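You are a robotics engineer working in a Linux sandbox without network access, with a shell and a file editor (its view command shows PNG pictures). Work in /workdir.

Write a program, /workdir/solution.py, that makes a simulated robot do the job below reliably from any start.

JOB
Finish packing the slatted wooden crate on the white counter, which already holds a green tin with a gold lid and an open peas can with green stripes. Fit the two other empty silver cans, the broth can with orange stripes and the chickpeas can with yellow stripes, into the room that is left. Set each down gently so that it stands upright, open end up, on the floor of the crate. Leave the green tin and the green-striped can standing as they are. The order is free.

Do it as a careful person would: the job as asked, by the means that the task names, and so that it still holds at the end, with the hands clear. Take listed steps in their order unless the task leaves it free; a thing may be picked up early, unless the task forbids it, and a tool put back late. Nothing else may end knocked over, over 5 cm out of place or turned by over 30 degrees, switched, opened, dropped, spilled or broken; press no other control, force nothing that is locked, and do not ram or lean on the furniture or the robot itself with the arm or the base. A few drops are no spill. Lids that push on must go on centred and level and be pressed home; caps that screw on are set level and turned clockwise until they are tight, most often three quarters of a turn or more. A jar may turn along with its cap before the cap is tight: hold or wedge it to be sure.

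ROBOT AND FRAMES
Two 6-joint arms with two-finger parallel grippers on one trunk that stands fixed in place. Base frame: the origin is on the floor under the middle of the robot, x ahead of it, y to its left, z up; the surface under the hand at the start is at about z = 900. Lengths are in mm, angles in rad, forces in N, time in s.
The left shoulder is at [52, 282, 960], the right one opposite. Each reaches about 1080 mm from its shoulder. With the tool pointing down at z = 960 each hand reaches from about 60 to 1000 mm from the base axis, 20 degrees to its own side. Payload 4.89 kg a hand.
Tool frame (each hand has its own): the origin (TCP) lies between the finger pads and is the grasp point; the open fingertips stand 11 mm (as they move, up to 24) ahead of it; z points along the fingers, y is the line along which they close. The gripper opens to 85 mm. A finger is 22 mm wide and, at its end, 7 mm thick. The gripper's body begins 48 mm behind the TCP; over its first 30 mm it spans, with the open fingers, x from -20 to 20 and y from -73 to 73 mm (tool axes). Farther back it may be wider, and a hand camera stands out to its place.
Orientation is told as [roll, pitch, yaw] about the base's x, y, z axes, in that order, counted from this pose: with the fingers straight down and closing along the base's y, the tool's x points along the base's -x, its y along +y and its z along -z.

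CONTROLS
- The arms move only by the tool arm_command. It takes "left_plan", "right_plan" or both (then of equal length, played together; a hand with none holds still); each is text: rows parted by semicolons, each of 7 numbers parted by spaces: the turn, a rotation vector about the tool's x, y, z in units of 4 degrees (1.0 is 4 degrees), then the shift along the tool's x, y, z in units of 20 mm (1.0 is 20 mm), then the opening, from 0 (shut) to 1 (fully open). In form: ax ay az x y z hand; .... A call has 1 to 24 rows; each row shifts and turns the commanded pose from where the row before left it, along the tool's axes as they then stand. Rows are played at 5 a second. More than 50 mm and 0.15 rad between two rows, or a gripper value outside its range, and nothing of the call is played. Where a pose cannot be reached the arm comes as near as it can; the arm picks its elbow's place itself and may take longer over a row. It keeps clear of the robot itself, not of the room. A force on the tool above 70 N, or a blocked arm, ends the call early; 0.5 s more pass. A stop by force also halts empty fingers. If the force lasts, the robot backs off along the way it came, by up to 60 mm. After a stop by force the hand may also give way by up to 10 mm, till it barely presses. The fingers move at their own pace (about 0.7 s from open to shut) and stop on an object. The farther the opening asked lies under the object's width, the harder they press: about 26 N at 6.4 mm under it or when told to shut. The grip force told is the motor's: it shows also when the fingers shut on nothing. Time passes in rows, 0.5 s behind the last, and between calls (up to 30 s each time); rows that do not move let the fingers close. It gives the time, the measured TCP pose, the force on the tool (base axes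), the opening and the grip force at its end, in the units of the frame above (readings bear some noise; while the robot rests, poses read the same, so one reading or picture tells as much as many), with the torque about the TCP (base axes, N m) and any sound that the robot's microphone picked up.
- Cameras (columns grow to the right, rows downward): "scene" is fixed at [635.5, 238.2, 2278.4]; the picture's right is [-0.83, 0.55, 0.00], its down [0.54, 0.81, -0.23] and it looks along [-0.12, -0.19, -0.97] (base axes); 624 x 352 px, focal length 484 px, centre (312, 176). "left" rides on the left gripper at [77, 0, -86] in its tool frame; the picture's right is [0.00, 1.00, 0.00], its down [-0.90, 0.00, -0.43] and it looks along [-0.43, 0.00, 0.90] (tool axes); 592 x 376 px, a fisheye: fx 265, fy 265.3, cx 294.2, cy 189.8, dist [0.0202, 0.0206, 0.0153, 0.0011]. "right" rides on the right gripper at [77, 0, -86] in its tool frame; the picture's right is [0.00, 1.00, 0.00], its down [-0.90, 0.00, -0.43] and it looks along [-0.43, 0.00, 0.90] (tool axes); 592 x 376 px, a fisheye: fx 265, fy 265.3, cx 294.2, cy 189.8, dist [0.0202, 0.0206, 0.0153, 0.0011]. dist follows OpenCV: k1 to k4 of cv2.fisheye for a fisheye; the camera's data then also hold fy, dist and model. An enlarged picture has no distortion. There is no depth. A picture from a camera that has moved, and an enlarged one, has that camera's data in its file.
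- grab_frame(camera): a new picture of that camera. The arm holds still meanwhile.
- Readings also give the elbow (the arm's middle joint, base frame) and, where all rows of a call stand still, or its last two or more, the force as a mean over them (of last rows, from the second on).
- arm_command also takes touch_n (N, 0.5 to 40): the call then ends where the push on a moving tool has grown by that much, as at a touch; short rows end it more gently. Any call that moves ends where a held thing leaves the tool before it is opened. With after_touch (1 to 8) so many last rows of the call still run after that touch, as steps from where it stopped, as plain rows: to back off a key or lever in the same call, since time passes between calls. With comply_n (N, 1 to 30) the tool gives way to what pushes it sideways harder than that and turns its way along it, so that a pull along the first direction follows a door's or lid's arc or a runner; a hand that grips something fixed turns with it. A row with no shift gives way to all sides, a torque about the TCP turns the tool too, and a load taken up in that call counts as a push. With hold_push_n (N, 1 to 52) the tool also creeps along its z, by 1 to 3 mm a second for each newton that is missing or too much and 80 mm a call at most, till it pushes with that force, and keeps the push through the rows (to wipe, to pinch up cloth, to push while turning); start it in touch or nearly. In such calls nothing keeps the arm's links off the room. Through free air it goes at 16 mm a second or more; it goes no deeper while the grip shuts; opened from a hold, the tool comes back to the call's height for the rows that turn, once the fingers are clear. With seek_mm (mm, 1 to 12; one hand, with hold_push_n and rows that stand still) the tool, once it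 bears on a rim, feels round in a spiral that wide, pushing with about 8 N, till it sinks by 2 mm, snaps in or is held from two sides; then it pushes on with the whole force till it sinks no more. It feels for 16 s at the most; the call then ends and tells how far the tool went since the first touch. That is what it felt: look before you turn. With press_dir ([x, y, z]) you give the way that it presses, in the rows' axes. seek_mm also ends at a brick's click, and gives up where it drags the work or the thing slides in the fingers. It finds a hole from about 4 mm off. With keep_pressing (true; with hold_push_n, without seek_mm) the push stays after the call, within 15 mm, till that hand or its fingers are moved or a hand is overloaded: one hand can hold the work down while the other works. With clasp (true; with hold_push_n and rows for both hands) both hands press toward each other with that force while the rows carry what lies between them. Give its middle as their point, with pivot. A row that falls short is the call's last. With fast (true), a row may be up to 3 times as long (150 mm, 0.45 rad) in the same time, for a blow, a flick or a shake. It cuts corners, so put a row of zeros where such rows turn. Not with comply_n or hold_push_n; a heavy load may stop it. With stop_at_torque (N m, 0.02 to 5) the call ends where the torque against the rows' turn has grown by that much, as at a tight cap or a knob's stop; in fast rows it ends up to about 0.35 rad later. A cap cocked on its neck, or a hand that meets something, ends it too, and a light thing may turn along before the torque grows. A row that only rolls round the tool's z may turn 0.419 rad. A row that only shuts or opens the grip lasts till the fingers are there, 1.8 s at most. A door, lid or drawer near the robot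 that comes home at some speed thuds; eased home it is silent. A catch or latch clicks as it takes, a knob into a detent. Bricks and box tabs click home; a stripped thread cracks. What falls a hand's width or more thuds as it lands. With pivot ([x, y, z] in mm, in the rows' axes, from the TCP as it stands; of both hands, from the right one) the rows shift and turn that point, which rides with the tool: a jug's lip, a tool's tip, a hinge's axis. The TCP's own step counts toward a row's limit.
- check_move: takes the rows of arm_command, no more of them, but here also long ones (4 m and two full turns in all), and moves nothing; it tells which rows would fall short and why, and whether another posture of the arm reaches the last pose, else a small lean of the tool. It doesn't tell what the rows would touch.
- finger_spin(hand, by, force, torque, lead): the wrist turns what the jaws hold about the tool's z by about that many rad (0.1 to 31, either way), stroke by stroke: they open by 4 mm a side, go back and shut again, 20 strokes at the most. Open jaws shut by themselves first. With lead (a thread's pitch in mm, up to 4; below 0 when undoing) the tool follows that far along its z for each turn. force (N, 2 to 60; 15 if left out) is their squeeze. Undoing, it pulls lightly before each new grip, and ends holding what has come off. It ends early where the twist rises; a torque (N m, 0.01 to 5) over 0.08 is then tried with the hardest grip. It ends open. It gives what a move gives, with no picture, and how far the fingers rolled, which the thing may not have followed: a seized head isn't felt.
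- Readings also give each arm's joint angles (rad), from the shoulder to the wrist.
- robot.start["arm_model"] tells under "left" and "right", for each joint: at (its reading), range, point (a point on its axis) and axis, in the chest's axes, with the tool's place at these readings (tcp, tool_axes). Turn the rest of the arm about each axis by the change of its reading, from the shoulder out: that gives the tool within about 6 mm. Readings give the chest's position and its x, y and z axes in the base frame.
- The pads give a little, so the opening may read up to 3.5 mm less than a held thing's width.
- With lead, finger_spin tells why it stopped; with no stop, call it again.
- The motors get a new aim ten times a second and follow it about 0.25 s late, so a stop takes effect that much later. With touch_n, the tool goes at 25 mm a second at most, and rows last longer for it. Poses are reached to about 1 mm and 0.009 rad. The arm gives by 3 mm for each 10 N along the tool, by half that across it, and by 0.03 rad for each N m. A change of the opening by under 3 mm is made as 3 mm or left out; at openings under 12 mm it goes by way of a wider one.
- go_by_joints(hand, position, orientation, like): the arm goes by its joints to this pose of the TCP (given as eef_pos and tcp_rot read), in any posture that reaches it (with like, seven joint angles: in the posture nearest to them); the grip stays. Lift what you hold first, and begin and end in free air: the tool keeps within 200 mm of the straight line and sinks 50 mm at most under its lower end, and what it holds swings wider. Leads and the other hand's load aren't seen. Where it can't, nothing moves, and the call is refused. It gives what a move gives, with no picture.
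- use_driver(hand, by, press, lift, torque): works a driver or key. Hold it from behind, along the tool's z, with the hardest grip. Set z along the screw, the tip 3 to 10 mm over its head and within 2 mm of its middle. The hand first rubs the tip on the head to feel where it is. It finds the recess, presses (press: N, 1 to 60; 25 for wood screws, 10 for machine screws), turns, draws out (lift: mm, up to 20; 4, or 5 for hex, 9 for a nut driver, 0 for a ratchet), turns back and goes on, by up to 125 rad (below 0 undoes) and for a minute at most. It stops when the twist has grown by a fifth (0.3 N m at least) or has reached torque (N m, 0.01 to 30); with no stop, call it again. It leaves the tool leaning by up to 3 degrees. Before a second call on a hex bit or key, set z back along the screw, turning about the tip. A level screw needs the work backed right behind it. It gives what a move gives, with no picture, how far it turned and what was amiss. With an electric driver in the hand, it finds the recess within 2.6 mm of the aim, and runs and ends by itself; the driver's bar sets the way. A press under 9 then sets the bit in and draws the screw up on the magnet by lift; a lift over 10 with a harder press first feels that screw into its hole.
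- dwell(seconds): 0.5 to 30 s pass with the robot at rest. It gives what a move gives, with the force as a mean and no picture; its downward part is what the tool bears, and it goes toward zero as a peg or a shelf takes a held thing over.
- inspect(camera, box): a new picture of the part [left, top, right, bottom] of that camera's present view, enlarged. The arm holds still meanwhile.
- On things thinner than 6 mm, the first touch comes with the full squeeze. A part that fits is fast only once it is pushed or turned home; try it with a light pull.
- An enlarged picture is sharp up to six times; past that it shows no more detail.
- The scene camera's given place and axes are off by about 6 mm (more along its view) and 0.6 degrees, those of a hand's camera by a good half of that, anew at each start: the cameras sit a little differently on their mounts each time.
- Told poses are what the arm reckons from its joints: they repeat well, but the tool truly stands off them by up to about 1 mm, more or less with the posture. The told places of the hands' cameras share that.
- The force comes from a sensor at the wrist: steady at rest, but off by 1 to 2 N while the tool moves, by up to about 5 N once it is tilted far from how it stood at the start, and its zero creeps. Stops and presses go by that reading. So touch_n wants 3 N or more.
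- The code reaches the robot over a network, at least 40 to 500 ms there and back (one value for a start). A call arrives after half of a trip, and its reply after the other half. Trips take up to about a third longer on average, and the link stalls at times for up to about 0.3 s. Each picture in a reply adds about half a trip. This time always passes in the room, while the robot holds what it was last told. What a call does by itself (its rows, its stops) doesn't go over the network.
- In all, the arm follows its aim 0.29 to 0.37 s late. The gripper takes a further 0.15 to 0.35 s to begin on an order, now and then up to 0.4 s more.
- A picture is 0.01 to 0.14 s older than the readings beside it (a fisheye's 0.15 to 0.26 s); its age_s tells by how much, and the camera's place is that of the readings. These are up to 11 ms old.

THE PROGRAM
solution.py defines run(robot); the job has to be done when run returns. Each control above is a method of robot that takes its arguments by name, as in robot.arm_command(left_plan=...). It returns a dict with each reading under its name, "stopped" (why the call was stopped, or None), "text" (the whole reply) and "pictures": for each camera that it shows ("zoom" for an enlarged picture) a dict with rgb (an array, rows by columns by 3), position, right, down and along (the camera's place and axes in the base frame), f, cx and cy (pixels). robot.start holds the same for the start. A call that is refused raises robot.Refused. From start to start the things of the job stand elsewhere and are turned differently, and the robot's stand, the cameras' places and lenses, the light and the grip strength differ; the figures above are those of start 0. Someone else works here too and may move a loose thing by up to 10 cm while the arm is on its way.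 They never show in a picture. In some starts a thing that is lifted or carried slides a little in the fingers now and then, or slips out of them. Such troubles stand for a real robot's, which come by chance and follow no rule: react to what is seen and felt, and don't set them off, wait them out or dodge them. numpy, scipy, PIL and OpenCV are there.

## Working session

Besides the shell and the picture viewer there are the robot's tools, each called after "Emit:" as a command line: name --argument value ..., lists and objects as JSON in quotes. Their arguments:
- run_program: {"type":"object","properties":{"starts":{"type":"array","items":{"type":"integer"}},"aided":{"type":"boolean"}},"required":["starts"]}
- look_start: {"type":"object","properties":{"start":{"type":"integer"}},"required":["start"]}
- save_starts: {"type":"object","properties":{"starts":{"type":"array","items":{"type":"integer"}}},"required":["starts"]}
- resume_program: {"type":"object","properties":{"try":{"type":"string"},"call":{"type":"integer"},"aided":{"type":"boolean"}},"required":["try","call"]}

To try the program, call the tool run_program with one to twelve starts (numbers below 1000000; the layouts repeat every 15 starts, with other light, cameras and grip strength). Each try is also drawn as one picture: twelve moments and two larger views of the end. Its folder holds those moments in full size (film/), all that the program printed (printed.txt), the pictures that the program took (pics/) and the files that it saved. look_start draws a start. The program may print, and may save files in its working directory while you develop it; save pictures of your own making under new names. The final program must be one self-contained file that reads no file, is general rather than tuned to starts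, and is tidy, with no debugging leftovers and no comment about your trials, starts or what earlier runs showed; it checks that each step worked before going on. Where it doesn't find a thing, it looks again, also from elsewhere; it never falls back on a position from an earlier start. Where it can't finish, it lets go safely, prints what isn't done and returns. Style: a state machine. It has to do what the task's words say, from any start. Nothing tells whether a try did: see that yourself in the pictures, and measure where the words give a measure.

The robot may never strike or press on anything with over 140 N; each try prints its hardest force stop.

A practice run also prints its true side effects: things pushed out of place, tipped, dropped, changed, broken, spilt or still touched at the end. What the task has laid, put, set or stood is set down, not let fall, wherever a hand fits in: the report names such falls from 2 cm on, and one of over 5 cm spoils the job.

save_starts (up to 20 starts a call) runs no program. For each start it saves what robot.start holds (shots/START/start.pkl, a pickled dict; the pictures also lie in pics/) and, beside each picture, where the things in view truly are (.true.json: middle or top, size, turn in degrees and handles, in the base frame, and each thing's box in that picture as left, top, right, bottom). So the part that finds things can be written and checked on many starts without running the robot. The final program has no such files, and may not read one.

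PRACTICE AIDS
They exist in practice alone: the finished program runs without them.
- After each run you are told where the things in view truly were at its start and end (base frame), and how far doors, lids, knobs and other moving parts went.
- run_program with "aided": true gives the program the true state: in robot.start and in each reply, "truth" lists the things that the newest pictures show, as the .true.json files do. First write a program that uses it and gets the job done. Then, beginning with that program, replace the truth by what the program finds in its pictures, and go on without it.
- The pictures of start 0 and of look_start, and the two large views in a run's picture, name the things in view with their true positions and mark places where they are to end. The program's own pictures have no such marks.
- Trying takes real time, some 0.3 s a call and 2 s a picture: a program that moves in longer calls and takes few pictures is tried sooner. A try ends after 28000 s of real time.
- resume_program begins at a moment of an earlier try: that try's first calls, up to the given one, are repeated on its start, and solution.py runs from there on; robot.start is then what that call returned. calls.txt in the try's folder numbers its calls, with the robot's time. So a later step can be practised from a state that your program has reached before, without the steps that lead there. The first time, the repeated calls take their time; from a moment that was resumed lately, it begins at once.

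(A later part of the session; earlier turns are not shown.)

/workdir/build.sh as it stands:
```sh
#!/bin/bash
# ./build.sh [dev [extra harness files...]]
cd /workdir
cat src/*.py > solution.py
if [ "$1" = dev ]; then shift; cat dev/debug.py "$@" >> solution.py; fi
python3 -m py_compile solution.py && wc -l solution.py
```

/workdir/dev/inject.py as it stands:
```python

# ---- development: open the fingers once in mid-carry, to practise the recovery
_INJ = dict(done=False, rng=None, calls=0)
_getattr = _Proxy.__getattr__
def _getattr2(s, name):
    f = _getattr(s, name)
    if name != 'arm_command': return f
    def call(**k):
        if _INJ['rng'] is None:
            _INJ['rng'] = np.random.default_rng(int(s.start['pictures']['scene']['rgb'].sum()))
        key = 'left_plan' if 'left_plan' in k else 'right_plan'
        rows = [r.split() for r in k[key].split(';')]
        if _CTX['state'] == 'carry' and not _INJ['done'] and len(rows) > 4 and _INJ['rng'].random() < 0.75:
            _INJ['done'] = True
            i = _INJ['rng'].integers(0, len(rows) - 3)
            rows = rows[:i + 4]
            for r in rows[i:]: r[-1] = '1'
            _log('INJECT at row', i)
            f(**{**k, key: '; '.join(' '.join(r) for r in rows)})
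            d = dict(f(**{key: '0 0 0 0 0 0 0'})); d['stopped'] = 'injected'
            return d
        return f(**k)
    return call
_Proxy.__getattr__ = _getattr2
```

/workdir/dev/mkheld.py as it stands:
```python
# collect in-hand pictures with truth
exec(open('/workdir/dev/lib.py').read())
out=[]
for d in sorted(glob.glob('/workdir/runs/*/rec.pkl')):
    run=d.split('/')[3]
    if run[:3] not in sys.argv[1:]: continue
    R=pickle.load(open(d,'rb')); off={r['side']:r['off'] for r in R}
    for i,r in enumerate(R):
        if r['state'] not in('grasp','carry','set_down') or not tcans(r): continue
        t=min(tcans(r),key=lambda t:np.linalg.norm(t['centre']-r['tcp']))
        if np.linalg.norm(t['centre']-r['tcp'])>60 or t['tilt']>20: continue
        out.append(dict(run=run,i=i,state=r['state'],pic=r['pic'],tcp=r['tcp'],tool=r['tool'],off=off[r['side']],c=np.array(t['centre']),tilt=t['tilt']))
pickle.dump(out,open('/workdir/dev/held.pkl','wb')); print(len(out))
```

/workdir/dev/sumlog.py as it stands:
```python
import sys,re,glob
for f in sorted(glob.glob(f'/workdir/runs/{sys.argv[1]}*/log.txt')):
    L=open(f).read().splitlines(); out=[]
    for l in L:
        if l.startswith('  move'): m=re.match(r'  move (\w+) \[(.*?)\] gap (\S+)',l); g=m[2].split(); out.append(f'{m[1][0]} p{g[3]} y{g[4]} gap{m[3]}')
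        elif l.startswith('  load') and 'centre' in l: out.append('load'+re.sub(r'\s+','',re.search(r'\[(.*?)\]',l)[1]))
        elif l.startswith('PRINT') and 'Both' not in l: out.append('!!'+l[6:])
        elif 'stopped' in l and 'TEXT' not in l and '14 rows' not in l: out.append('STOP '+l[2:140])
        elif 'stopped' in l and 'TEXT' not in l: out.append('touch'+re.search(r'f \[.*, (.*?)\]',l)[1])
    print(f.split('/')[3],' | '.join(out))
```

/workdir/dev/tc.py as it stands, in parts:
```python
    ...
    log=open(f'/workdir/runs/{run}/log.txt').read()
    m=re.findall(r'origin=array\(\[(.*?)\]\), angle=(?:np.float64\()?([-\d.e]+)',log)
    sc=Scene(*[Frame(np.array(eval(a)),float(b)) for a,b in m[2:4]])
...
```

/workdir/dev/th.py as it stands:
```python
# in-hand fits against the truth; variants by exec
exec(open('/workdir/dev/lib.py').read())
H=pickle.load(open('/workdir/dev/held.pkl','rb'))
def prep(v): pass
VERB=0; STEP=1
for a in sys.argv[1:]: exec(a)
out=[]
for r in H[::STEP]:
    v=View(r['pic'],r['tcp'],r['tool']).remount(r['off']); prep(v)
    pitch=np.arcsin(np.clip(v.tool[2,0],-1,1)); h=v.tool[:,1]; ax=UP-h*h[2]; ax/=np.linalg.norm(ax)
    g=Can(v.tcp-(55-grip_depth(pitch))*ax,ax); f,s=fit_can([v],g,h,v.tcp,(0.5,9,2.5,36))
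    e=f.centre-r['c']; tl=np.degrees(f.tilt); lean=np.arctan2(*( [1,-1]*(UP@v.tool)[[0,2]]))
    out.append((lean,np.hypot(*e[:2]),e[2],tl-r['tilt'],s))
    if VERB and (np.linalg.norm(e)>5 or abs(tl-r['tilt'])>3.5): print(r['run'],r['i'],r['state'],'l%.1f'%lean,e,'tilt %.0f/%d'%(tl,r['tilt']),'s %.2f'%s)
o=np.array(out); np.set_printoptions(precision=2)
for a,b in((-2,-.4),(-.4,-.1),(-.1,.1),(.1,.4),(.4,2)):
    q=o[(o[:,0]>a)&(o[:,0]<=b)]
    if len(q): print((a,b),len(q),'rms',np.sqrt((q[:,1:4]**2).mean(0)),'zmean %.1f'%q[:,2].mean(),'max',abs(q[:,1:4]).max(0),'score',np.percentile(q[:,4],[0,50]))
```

```bash
cd /workdir; python3 dev/sumlog.py 020 | sed 's/load\(-\?[0-9.]*\),\(-\?[0-9.]*\),/z/g' | cut -c1-230; python3 dev/mkheld.py 020; python3 dev/th.py 'prep=View.at_grip' VERB=1
./build.sh dev dev/inject.py
```

```text
020_start109 l p0.6 y-2.62 gap12 | z25.87 | touch1.4 | z26.76 | r p0.5 y2.88 gap13 | z25.54 | touch1.1 | z25.61
020_start115 r p0.4 y2.36 gap22 | z24.24 | touch1.9 | z25.17 | l p0.4 y1.05 gap17 | z26.7 | touch0.1 | z27.11
020_start119 r p0.5 y2.62 gap16 | z25.45 | touch0.4 | z25.49 | l p0.5 y-1.83 gap15 | z26.16 | touch0.6 | z25.71
020_start124 l p0.6 y-2.62 gap12 | z25.97 | touch0.5 | z26.19 | r p0.5 y2.88 gap9 | z26.5 | touch0.2 | z25.75
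020_start130 r p0.4 y2.09 gap22 | z24. | touch0.9 | z23.56 | l p0.4 y1.05 gap17 | z26.02 | touch2.7 | z25.73
020_start134 l p-0.6 y-0.79 gap16 | z27.63 | touch1.1 | z28.31 | r p0.5 y2.88 gap16 | z25.56 | touch0.8 | z25.29
020_start139 l p0.6 y-2.62 gap12 | z25.57 | touch0.2 | z26.24 | r p-0.6 y0. gap8 | z25.82 | touch0.3 | z25.98
020_start145 r p0.4 y2.09 gap22 | z24.04 | touch1.1 | z22.6 | l p0.4 y1.05 gap17 | z27.6 | touch1.2 | z27.68
020_start149 r p0.5 y2.62 gap16 | z27.92 | touch0.0 | z28.85 | l p0.5 y-1.83 gap16 | z26.12 | touch-1.0 | z25.08
020_start154 l p0.6 y-2.62 gap12 | z28.55 | touch2.2 | z29.47 | r p0.5 y2.88 gap9 | z26.07 | touch2.1 | z28.24
020_start160 r p0.4 y2.36 gap22 | z23.97 | touch1.3 | z24.56 | l p0.4 y1.05 gap18 | z26.58 | touch1.3 | z27.47
020_start164 l p-0.6 y-0.79 gap16 | z30.29 | touch-0.5 | z30.22 | r p0.5 y2.88 gap17 | z26.66 | touch0.3 | z26.41
120
020_start139 29 set_down l-0.6 [-0.1  0.4  6.4] tilt 3/0 s 0.23
(-2, -0.4) 15 rms [1.83 2.02 1.1 ] zmean -0.6 max [3.13 6.4  3.06] score [0.23 0.5 ]
(0.1, 0.4) 12 rms [1.9  1.2  1.15] zmean -0.1 max [3.4  1.75 2.  ] score [0.5  0.52]
(0.4, 2) 93 rms [1.17 1.11 0.72] zmean -0.7 max [3.64 3.11 3.48] score [0.43 0.51]
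1386 solution.py
```

Emit:
run_program --starts '[98,110,111,112,113,114,116,117]' --aided true

```text
start 98: the program ran to its end; ended at 287 s after 162 calls; force stops 0; side effects: none; picture: runs/021_start98/film.png
truly, at the start (base frame, mm): empty can middle [639.0, -197.0, 955.0], turned -103.0 degrees; crate top [628.0, 50.0, 912.0], turned -90.0 degrees; empty can middle [566.0, 349.0, 955.0], turned -12.0 degrees; empty can middle [578.0, 170.0, 967.0], turned -90.0 degrees; tea tin middle [673.0, 165.0, 969.0], turned -90.0 degrees; tin lid middle [673.0, 165.0, 1024.0], turned -90.0 degrees; slatted crate middle [628.0, 50.0, 970.0], turned -90.0 degrees; dosing cup middle [850.0, 595.0, 939.0], turned -90.0 degrees; tea drawer middle [723.0, 365.0, 754.0], slid to 0.0 (shut 0.0, open 400.0); grinder switch middle [920.0, 534.0, 954.0], turned to -28.0 degrees (shut -28.0, open 28.0); coffee grinder middle [880.0, 595.0, 988.0], turned -90.0 degrees
truly, at the end (base frame, mm): empty can middle [627.0, 54.0, 967.0], turned -105.0 degrees; crate top [628.0, 50.0, 912.0], turned -90.0 degrees; empty can middle [626.0, -54.0, 967.0], turned -15.0 degrees; empty can middle [578.0, 170.0, 967.0], turned -90.0 degrees; tea tin middle [673.0, 165.0, 969.0], turned -90.0 degrees
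truly, parts that move: tea drawer slides from 0 (shut) to 400 (open) mm: 0 at the start, 0 to 0 on the way, 0 at the end; grinder switch turns from -28 (shut) to 28 (open) degrees: -28 at the start, -28 to -28 on the way, -28 at the end; cutlery top drawer slides from 0 (shut) to 400 (open) mm: 0 at the start, 0 to 0 on the way, 0 at the end
[91] The can has slipped out of the fingers.
[286] Both cans stand in the crate.

start 110: the program ran to its end; ended at 444 s after 277 calls; force stops 0; side effects: none; picture: runs/021_start110/film.png
truly, at the start (base frame, mm): empty can middle [760.0, -275.0, 955.0], turned -2.0 degrees; crate top [660.0, 73.0, 912.0], turned -90.0 degrees; empty can middle [723.0, 315.0, 955.0], turned 160.0 degrees; empty can middle [610.0, 193.0, 967.0], turned -90.0 degrees; tea tin middle [705.0, 188.0, 969.0], turned -90.0 degrees; tin lid middle [705.0, 188.0, 1024.0], turned -90.0 degrees; slatted crate middle [660.0, 73.0, 970.0], turned -90.0 degrees; dosing cup middle [800.0, 495.0, 939.0], turned -90.0 degrees; coffee grinder middle [830.0, 495.0, 988.0], turned -90.0 degrees; grinder switch middle [870.0, 434.0, 954.0], turned to -28.0 degrees (shut -28.0, open 28.0); tea drawer middle [673.0, 265.0, 754.0], slid to 0.0 (shut 0.0, open 400.0)
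truly, at the end (base frame, mm): empty can middle [662.0, -34.0, 967.0], turned 44.0 degrees; crate top [660.0, 73.0, 912.0], turned -90.0 degrees; empty can middle [661.0, 77.0, 967.0], turned 129.0 degrees; empty can middle [610.0, 193.0, 967.0], turned -90.0 degrees; tea tin middle [705.0, 188.0, 969.0], turned -90.0 degrees
truly, parts that move: grinder switch turns from -28 (shut) to 28 (open) degrees: -28 at the start, -28 to -28 on the way, -28 at the end; tea drawer slides from 0 (shut) to 400 (open) mm: 0 at the start, 0 to 0 on the way, 0 at the end; cutlery top drawer slides from 0 (shut) to 400 (open) mm: 0 at the start, 0 to 0 on the way, 0 at the end; left sink window crank turns from 0 (shut) to 1440 (open) degrees: 0 at the start, 0 to 0 on the way, 0 at the end; left cafe curtain slides from 0 (shut) to 300 (open) mm: 0 at the start, 0 to 0 on the way, 0 at the end; coffee maker lid turns from 0 (shut) to 95 (open) degrees: -0 at the start, -0 to -0 on the way, -0 at the end
[91] The can has slipped out of the fingers.
[338] A can is not seen.
[444] Both cans stand in the crate.

start 111: the program ran to its end; ended at 486 s after 234 calls; force stops 0; side effects: none; picture: runs/021_start111/film.png
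truly, at the start (base frame, mm): empty can middle [812.0, -132.0, 955.0], turned 118.0 degrees; crate top [710.0, 119.0, 912.0], turned -90.0 degrees; empty can middle [620.0, 377.0, 955.0], turned 46.0 degrees; empty can middle [660.0, 239.0, 967.0], turned -90.0 degrees; tea tin middle [755.0, 234.0, 969.0], turned -90.0 degrees; tin lid middle [755.0, 234.0, 1024.0], turned -90.0 degrees; slatted crate middle [710.0, 119.0, 970.0], turned -90.0 degrees; dosing cup middle [850.0, 545.0, 939.0], turned -90.0 degrees; coffee grinder middle [880.0, 545.0, 988.0], turned -90.0 degrees; grinder switch middle [920.0, 484.0, 954.0], turned to -28.0 degrees (shut -28.0, open 28.0); cutlery top drawer middle [724.0, -185.0, 754.0], slid to 0.0 (shut 0.0, open 400.0)
truly, at the end (base frame, mm): empty can middle [725.0, 123.0, 967.0], turned 118.0 degrees; crate top [710.0, 119.0, 912.0], turned -90.0 degrees; empty can middle [712.0, 13.0, 967.0], turned 44.0 degrees; empty can middle [660.0, 239.0, 967.0], turned -90.0 degrees; tea tin middle [755.0, 234.0, 969.0], turned -90.0 degrees
truly, parts that move: grinder switch turns from -28 (shut) to 28 (open) degrees: -28 at the start, -28 to -28 on the way, -28 at the end; cutlery top drawer slides from 0 (shut) to 400 (open) mm: 0 at the start, 0 to 0 on the way, 0 at the end; tea drawer slides from 0 (shut) to 400 (open) mm: 0 at the start, 0 to 0 on the way, 0 at the end; coffee maker switch turns from -28 (shut) to 28 (open) degrees: -28 at the start, -28 to -28 on the way, -28 at the end
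[105] The can has slipped out of the fingers.
[484] Both cans stand in the crate.

start 112: the program ran to its end; ended at 435 s after 263 calls; force stops 0; side effects: can was dropped, not set down; picture: runs/021_start112/film.png
truly, at the start (base frame, mm): empty can middle [631.0, -444.0, 955.0], turned -46.0 degrees; crate top [710.0, -195.0, 912.0], turned -90.0 degrees; empty can middle [697.0, 127.0, 955.0], turned -10.0 degrees; empty can middle [660.0, -75.0, 967.0], turned -90.0 degrees; tea tin middle [755.0, -80.0, 969.0], turned -90.0 degrees; slatted crate middle [710.0, -195.0, 970.0], turned -90.0 degrees; tin lid middle [755.0, -80.0, 1024.0], turned -90.0 degrees
truly, at the end (base frame, mm): empty can middle [712.0, -565.0, 710.0], turned 96.0 degrees; crate top [710.0, -195.0, 912.0], turned -90.0 degrees; empty can middle [710.0, -192.0, 967.0], turned -13.0 degrees; empty can middle [660.0, -75.0, 967.0], turned -90.0 degrees; tea tin middle [755.0, -80.0, 969.0], turned -90.0 degrees
truly, parts that move: cutlery top drawer slides from 0 (shut) to 400 (open) mm: 0 at the start, 0 to 0 on the way, 0 at the end; left cafe curtain slides from 0 (shut) to 300 (open) mm: 0 at the start, 0 to 0 on the way, 0 at the end; grinder switch turns from -28 (shut) to 28 (open) degrees: -28 at the start, -28 to -28 on the way, -28 at the end; tea drawer slides from 0 (shut) to 400 (open) mm: 0 at the start, 0 to 0 on the way, 0 at the end
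[92] The can has slipped out of the fingers.
[117] A can is not seen.
[153] A can is not seen.
[193] A can is not seen.
[316] A can is not seen.
[353] A can is not seen.
[391] A can is not seen.
[434] Not done: 1 of the two cans not seen standing in the crate.

start 113: the program ran to its end; ended at 299 s after 162 calls; force stops 0; side effects: none; picture: runs/021_start113/film.png
truly, at the start (base frame, mm): empty can middle [639.0, -197.0, 955.0], turned -103.0 degrees; crate top [628.0, 50.0, 912.0], turned -90.0 degrees; empty can middle [566.0, 349.0, 955.0], turned -12.0 degrees; empty can middle [578.0, 170.0, 967.0], turned -90.0 degrees; tea tin middle [673.0, 165.0, 969.0], turned -90.0 degrees; tin lid middle [673.0, 165.0, 1024.0], turned -90.0 degrees; slatted crate middle [628.0, 50.0, 970.0], turned -90.0 degrees
truly, at the end (base frame, mm): empty can middle [627.0, 56.0, 967.0], turned -104.0 degrees; crate top [628.0, 50.0, 912.0], turned -90.0 degrees; empty can middle [625.0, -52.0, 967.0], turned -14.0 degrees; empty can middle [578.0, 170.0, 967.0], turned -90.0 degrees; tea tin middle [673.0, 165.0, 969.0], turned -90.0 degrees
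truly, parts that move: tea drawer slides from 0 (shut) to 400 (open) mm: 0 at the start, 0 to 0 on the way, 0 at the end; grinder switch turns from -28 (shut) to 28 (open) degrees: -28 at the start, -28 to -28 on the way, -28 at the end; cutlery top drawer slides from 0 (shut) to 400 (open) mm: 0 at the start, 0 to 0 on the way, 0 at the end
[94] The can has slipped out of the fingers.
[298] Both cans stand in the crate.

start 114: the program ran to its end; ended at 286 s after 163 calls; force stops 0; side effects: none; picture: runs/021_start114/film.png
truly, at the start (base frame, mm): empty can middle [654.0, -336.0, 955.0], turned 41.0 degrees; crate top [660.0, 8.0, 912.0], turned -90.0 degrees; empty can middle [491.0, 161.0, 955.0], turned -102.0 degrees; empty can middle [610.0, 128.0, 967.0], turned -90.0 degrees; tea tin middle [705.0, 123.0, 969.0], turned -90.0 degrees; tin lid middle [705.0, 123.0, 1024.0], turned -90.0 degrees; slatted crate middle [660.0, 8.0, 970.0], turned -90.0 degrees; tea drawer middle [673.0, 265.0, 754.0], slid to 0.0 (shut 0.0, open 400.0); cutlery top drawer middle [674.0, -235.0, 754.0], slid to 0.0 (shut 0.0, open 400.0)
truly, at the end (base frame, mm): empty can middle [659.0, -96.0, 967.0], turned -2.0 degrees; crate top [660.0, 8.0, 912.0], turned -90.0 degrees; empty can middle [659.0, 16.0, 967.0], turned -44.0 degrees; empty can middle [610.0, 128.0, 967.0], turned -90.0 degrees; tea tin middle [705.0, 123.0, 969.0], turned -90.0 degrees
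truly, parts that move: tea drawer slides from 0 (shut) to 400 (open) mm: 0 at the start, 0 to 0 on the way, 0 at the end; cutlery top drawer slides from 0 (shut) to 400 (open) mm: 0 at the start, 0 to 0 on the way, 0 at the end
[93] The can has slipped out of the fingers.
[285] Both cans stand in the crate.

start 116: the program ran to its end; ended at 462 s after 234 calls; force stops 0; side effects: none; picture: runs/021_start116/film.png
truly, at the start (base frame, mm): empty can middle [728.0, -221.0, 955.0], turned -17.0 degrees; crate top [660.0, 47.0, 912.0], turned -90.0 degrees; empty can middle [598.0, 315.0, 955.0], turned -90.0 degrees; empty can middle [610.0, 167.0, 967.0], turned -90.0 degrees; tea tin middle [705.0, 162.0, 969.0], turned -90.0 degrees; slatted crate middle [660.0, 47.0, 970.0], turned -90.0 degrees; tin lid middle [705.0, 162.0, 1024.0], turned -90.0 degrees; cutlery top drawer middle [674.0, -185.0, 754.0], slid to 0.0 (shut 0.0, open 400.0)
truly, at the end (base frame, mm): empty can middle [660.0, 53.0, 967.0], turned -6.0 degrees; crate top [660.0, 47.0, 912.0], turned -90.0 degrees; empty can middle [661.0, -53.0, 967.0], turned -105.0 degrees; empty can middle [610.0, 167.0, 967.0], turned -90.0 degrees; tea tin middle [705.0, 162.0, 969.0], turned -90.0 degrees
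truly, parts that move: cutlery top drawer slides from 0 (shut) to 400 (open) mm: 0 at the start, 0 to 0 on the way, 0 at the end; tea drawer slides from 0 (shut) to 400 (open) mm: 0 at the start, 0 to 0 on the way, 0 at the end; grinder switch turns from -28 (shut) to 28 (open) degrees: -28 at the start, -28 to -28 on the way, -28 at the end; coffee maker lid turns from 0 (shut) to 95 (open) degrees: -0 at the start, -0 to -0 on the way, -0 at the end; coffee maker switch turns from -28 (shut) to 28 (open) degrees: -28 at the start, -28 to -28 on the way, -28 at the end
[103] The can has slipped out of the fingers.
[461] Both cans stand in the crate.

start 117: the program ran to its end; ended at 279 s after 161 calls; force stops 0; side effects: none; picture: runs/021_start117/film.png
truly, at the start (base frame, mm): empty can middle [648.0, -286.0, 955.0], turned 47.0 degrees; crate top [616.0, 50.0, 912.0], turned -90.0 degrees; empty can middle [516.0, 372.0, 955.0], turned -178.0 degrees; empty can middle [566.0, 170.0, 967.0], turned -90.0 degrees; tea tin middle [661.0, 165.0, 969.0], turned -90.0 degrees; slatted crate middle [616.0, 50.0, 970.0], turned -90.0 degrees; tin lid middle [661.0, 165.0, 1024.0], turned -90.0 degrees; cutlery top drawer middle [674.0, -135.0, 754.0], slid to 0.0 (shut 0.0, open 400.0)
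truly, at the end (base frame, mm): empty can middle [615.0, -53.0, 967.0], turned 46.0 degrees; crate top [616.0, 50.0, 912.0], turned -90.0 degrees; empty can middle [614.0, 59.0, 967.0], turned -166.0 degrees; empty can middle [566.0, 170.0, 967.0], turned -90.0 degrees; tea tin middle [661.0, 165.0, 969.0], turned -90.0 degrees
truly, parts that move: cutlery top drawer slides from 0 (shut) to 400 (open) mm: 0 at the start, 0 to 0 on the way, 0 at the end; tea drawer slides from 0 (shut) to 400 (open) mm: 0 at the start, 0 to 0 on the way, 0 at the end; grinder switch turns from -28 (shut) to 28 (open) degrees: -28 at the start, -28 to -28 on the way, -28 at the end
[90] The can has slipped out of the fingers.
[278] Both cans stand in the crate.
```

```bash
cd /workdir; grep -E '^[A-Z]|scene|change|  move' runs/021_start110/log.txt | sed -e 's/array//g' -e 's/np.float64//g' -e 's/Frame(origin=//g' -e 's/.*angle=([^)]*)) \[/  /' | cut -c1-250 | tr '\n' '~' | sed 's/\([A-Z]\)~\([A-Z]\)/\1 \2/g' | tr '~' '\n'; grep -B22 'PRINT A can is not' runs/021_start110/log.txt | grep look | cut -c1-130
```

```text
ORIENT
  scene ([452., 590.]), angle=(0.0)) ([656. ,  70.5]), angle=(1.5707963267948966)) None [] [([-1.5, -3.9,  5.7]), ([-2.7,  3. , -1.8])]
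SURVEY
  703.  186.5] [(([608. , 192.5, 967. ]), ([0., 0., 1.])), (([ 757., -275.,  955.]), ([0., 0., 1.])), (([722., 315., 955.]), ([0., 0., 1.]))] [([-1.5, -3.9,  5.7]), ([-2.7,  3. , -1.8])]
PLAN
  move right [ 757.   -275.    978.     -0.25    0.79] gap 25 drop [659.05  76.  ] [ 659.05   76.    990.     -0.25    1.57  659.05   76.   1150.     -0.25    1.57]
APPROACH GRASP CARRY INJECT at row 0
PRINT The can has slipped out of the fingers.
SURVEY
  703.5 186.5] [(([607.5, 191.5, 967. ]), ([0., 0., 1.])), (([722., 315., 955.]), ([0., 0., 1.]))] [([-1.5, -3.9,  5.7]), ([-2.7,  3. , -1.8])]
SEARCH
  change [ 808. -346.]
  703.5 186.5] [(([607.5, 191.5, 967. ]), ([0., 0., 1.])), (([722., 315., 955.]), ([0., 0., 1.])), (([ 788.45, -322.81,  937.  ]), ([ 0.68, -0.73,  0.  ]))] [([-1.5, -3.9,  5.7]), ([-2.7,  3. , -1.8])]
PLAN
  move left [722.   315.   978.     0.25   2.09] gap 23 drop [660.5  76. ] [ 660.5    76.    990.      0.25    1.57  660.5    76.   1150.      0.25    1.57]
APPROACH GRASP CARRY SET_DOWN
  #106 t 179.9 left 14 rows 4.0 [660.7, 76.3, 990.9] [0.002, 0.25, 1.571] op 71.4 f [0.8, -0.3, 0.6] stopped in row 11 (left hand): the force on the tool changed by as much as was asked; the commanded pose now lies on the row's line, as far along as 
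RELEASE SURVEY
  703.5 186.5] [(([658.5,  76.5, 967. ]), ([0., 0., 1.])), (([607.5, 192.5, 967. ]), ([0., 0., 1.]))] [([-1.5, -3.9,  5.7]), ([-2.7,  3. , -1.8])]
SEARCH
  change [ 808. -346.]
  703.5 186.5] [(([658.5,  76.5, 967. ]), ([0., 0., 1.])), (([607.5, 192.5, 967. ]), ([0., 0., 1.])), (([ 788.45, -322.9 ,  937.  ]), ([ 0.69, -0.73,  0.  ]))] [([-1.5, -3.9,  5.7]), ([-2.7,  3. , -1.8])]
PLAN
  move right [ 813.82 -349.87  937.     -0.37    2.33] gap 21 drop [ 708.45 -362.9 ] [ 708.45 -362.9   992.02    1.2     2.36  708.45 -362.9  1164.02    1.2     2.36]
APPROACH GRASP CARRY SET_DOWN
  #166 t 282.1 right 14 rows 4.0 [706.2, -360.3, 995.3] [-0.009, 1.22, 2.345] op 73.7 f [0.7, 3.6, 1.7] stopped in row 9 (right hand): the force on the tool changed by as much as was asked; the commanded pose now lies on the row's line, as far along 
RELEASE SURVEY
  704.5 187. ] [(([611.5, 193. , 967. ]), ([0., 0., 1.])), (([661.5,  77. , 967. ]), ([0., 0., 1.]))] [([-1.5, -3.9,  5.7]), ([-2.7,  3. , -1.8])]
SEARCH PRINT A can is not seen.
  change [ 704. -366.]
  704.5 187. ] [(([611.5, 193. , 967. ]), ([0., 0., 1.])), (([661.5,  77. , 967. ]), ([0., 0., 1.]))] [([-1.5, -3.9,  5.7]), ([-2.7,  3. , -1.8])]
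SURVEY
  702.5 186. ] [(([658.5,  76. , 967. ]), ([0., 0., 1.])), (([607.5, 192. , 967. ]), ([0., 0., 1.])), (([ 702. , -362.5,  955. ]), ([0., 0., 1.]))] [([-1.5, -3.9,  5.7]), ([-2.7,  3. , -1.8])]
PLAN
  move right [ 702.   -362.5   978.      0.     -1.31] gap 25 drop [660.5 -30.5] [ 660.5   -30.5   990.      0.     -1.31  660.5   -30.5  1150.      0.     -1.31]
APPROACH GRASP CARRY SET_DOWN
  #249 t 409.8 right 14 rows 4.0 [660.6, -30.8, 991.9] [0.0, -0.019, -1.309] op 73.7 f [-0.9, 0.2, 1.4] stopped in row 9 (right hand): the force on the tool changed by as much as was asked; the commanded pose now lies on the row's line, as far along 
RELEASE SURVEY
  702.5 186.5] [(([659.5, -34.5, 967. ]), ([0., 0., 1.])), (([658.5,  76.5, 967. ]), ([0., 0., 1.])), (([607.5, 192.5, 967. ]), ([0., 0., 1.]))] [([-1.5, -3.9,  5.7]), ([-2.7,  3. , -1.8])]
PLAN PRINT Both cans stand in the crate.
  look 47 left [([708.0, -363.0, 955.0], 0), ([661.0, 77.0, 967.0], 0), ([610.0, 193.0, 967.0], 0)] cam in tool [ 77.15  -0.49 -85
  look 48 left [([708.0, -363.0, 955.0], 0), ([661.0, 77.0, 967.0], 0), ([610.0, 193.0, 967.0], 0)] cam in tool [ 76.94   0.   -85
  look 49 left [([708.0, -363.0, 955.0], 0), ([661.0, 77.0, 967.0], 0), ([610.0, 193.0, 967.0], 0)] cam in tool [ 77.14   0.12 -84
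  look 50 right [([708.0, -363.0, 955.0], 0), ([661.0, 77.0, 967.0], 0), ([610.0, 193.0, 967.0], 0)] cam in tool [ 77.14   0.29 -8
```

```bash
cd /workdir && ls && cat build.sh && wc -l src/*.py && diff -r src src_v3 && echo same
```

```text
__pycache__
build.sh
dev
m_left.png
m_right.png
m_scene.png
pics
runs
shots
solution.py
src
src_v1
src_v2
src_v3
start0
t.png
t2.png
#!/bin/bash
# ./build.sh [dev [extra harness files...]]
cd /workdir
cat src/*.py > solution.py
if [ "$1" = dev ]; then shift; cat dev/debug.py "$@" >> solution.py; fi
python3 -m py_compile solution.py && wc -l solution.py
  145 src/00_head.py
  399 src/10_vision.py
  394 src/20_plan.py
  370 src/30_robot.py
 1308 total
same
```

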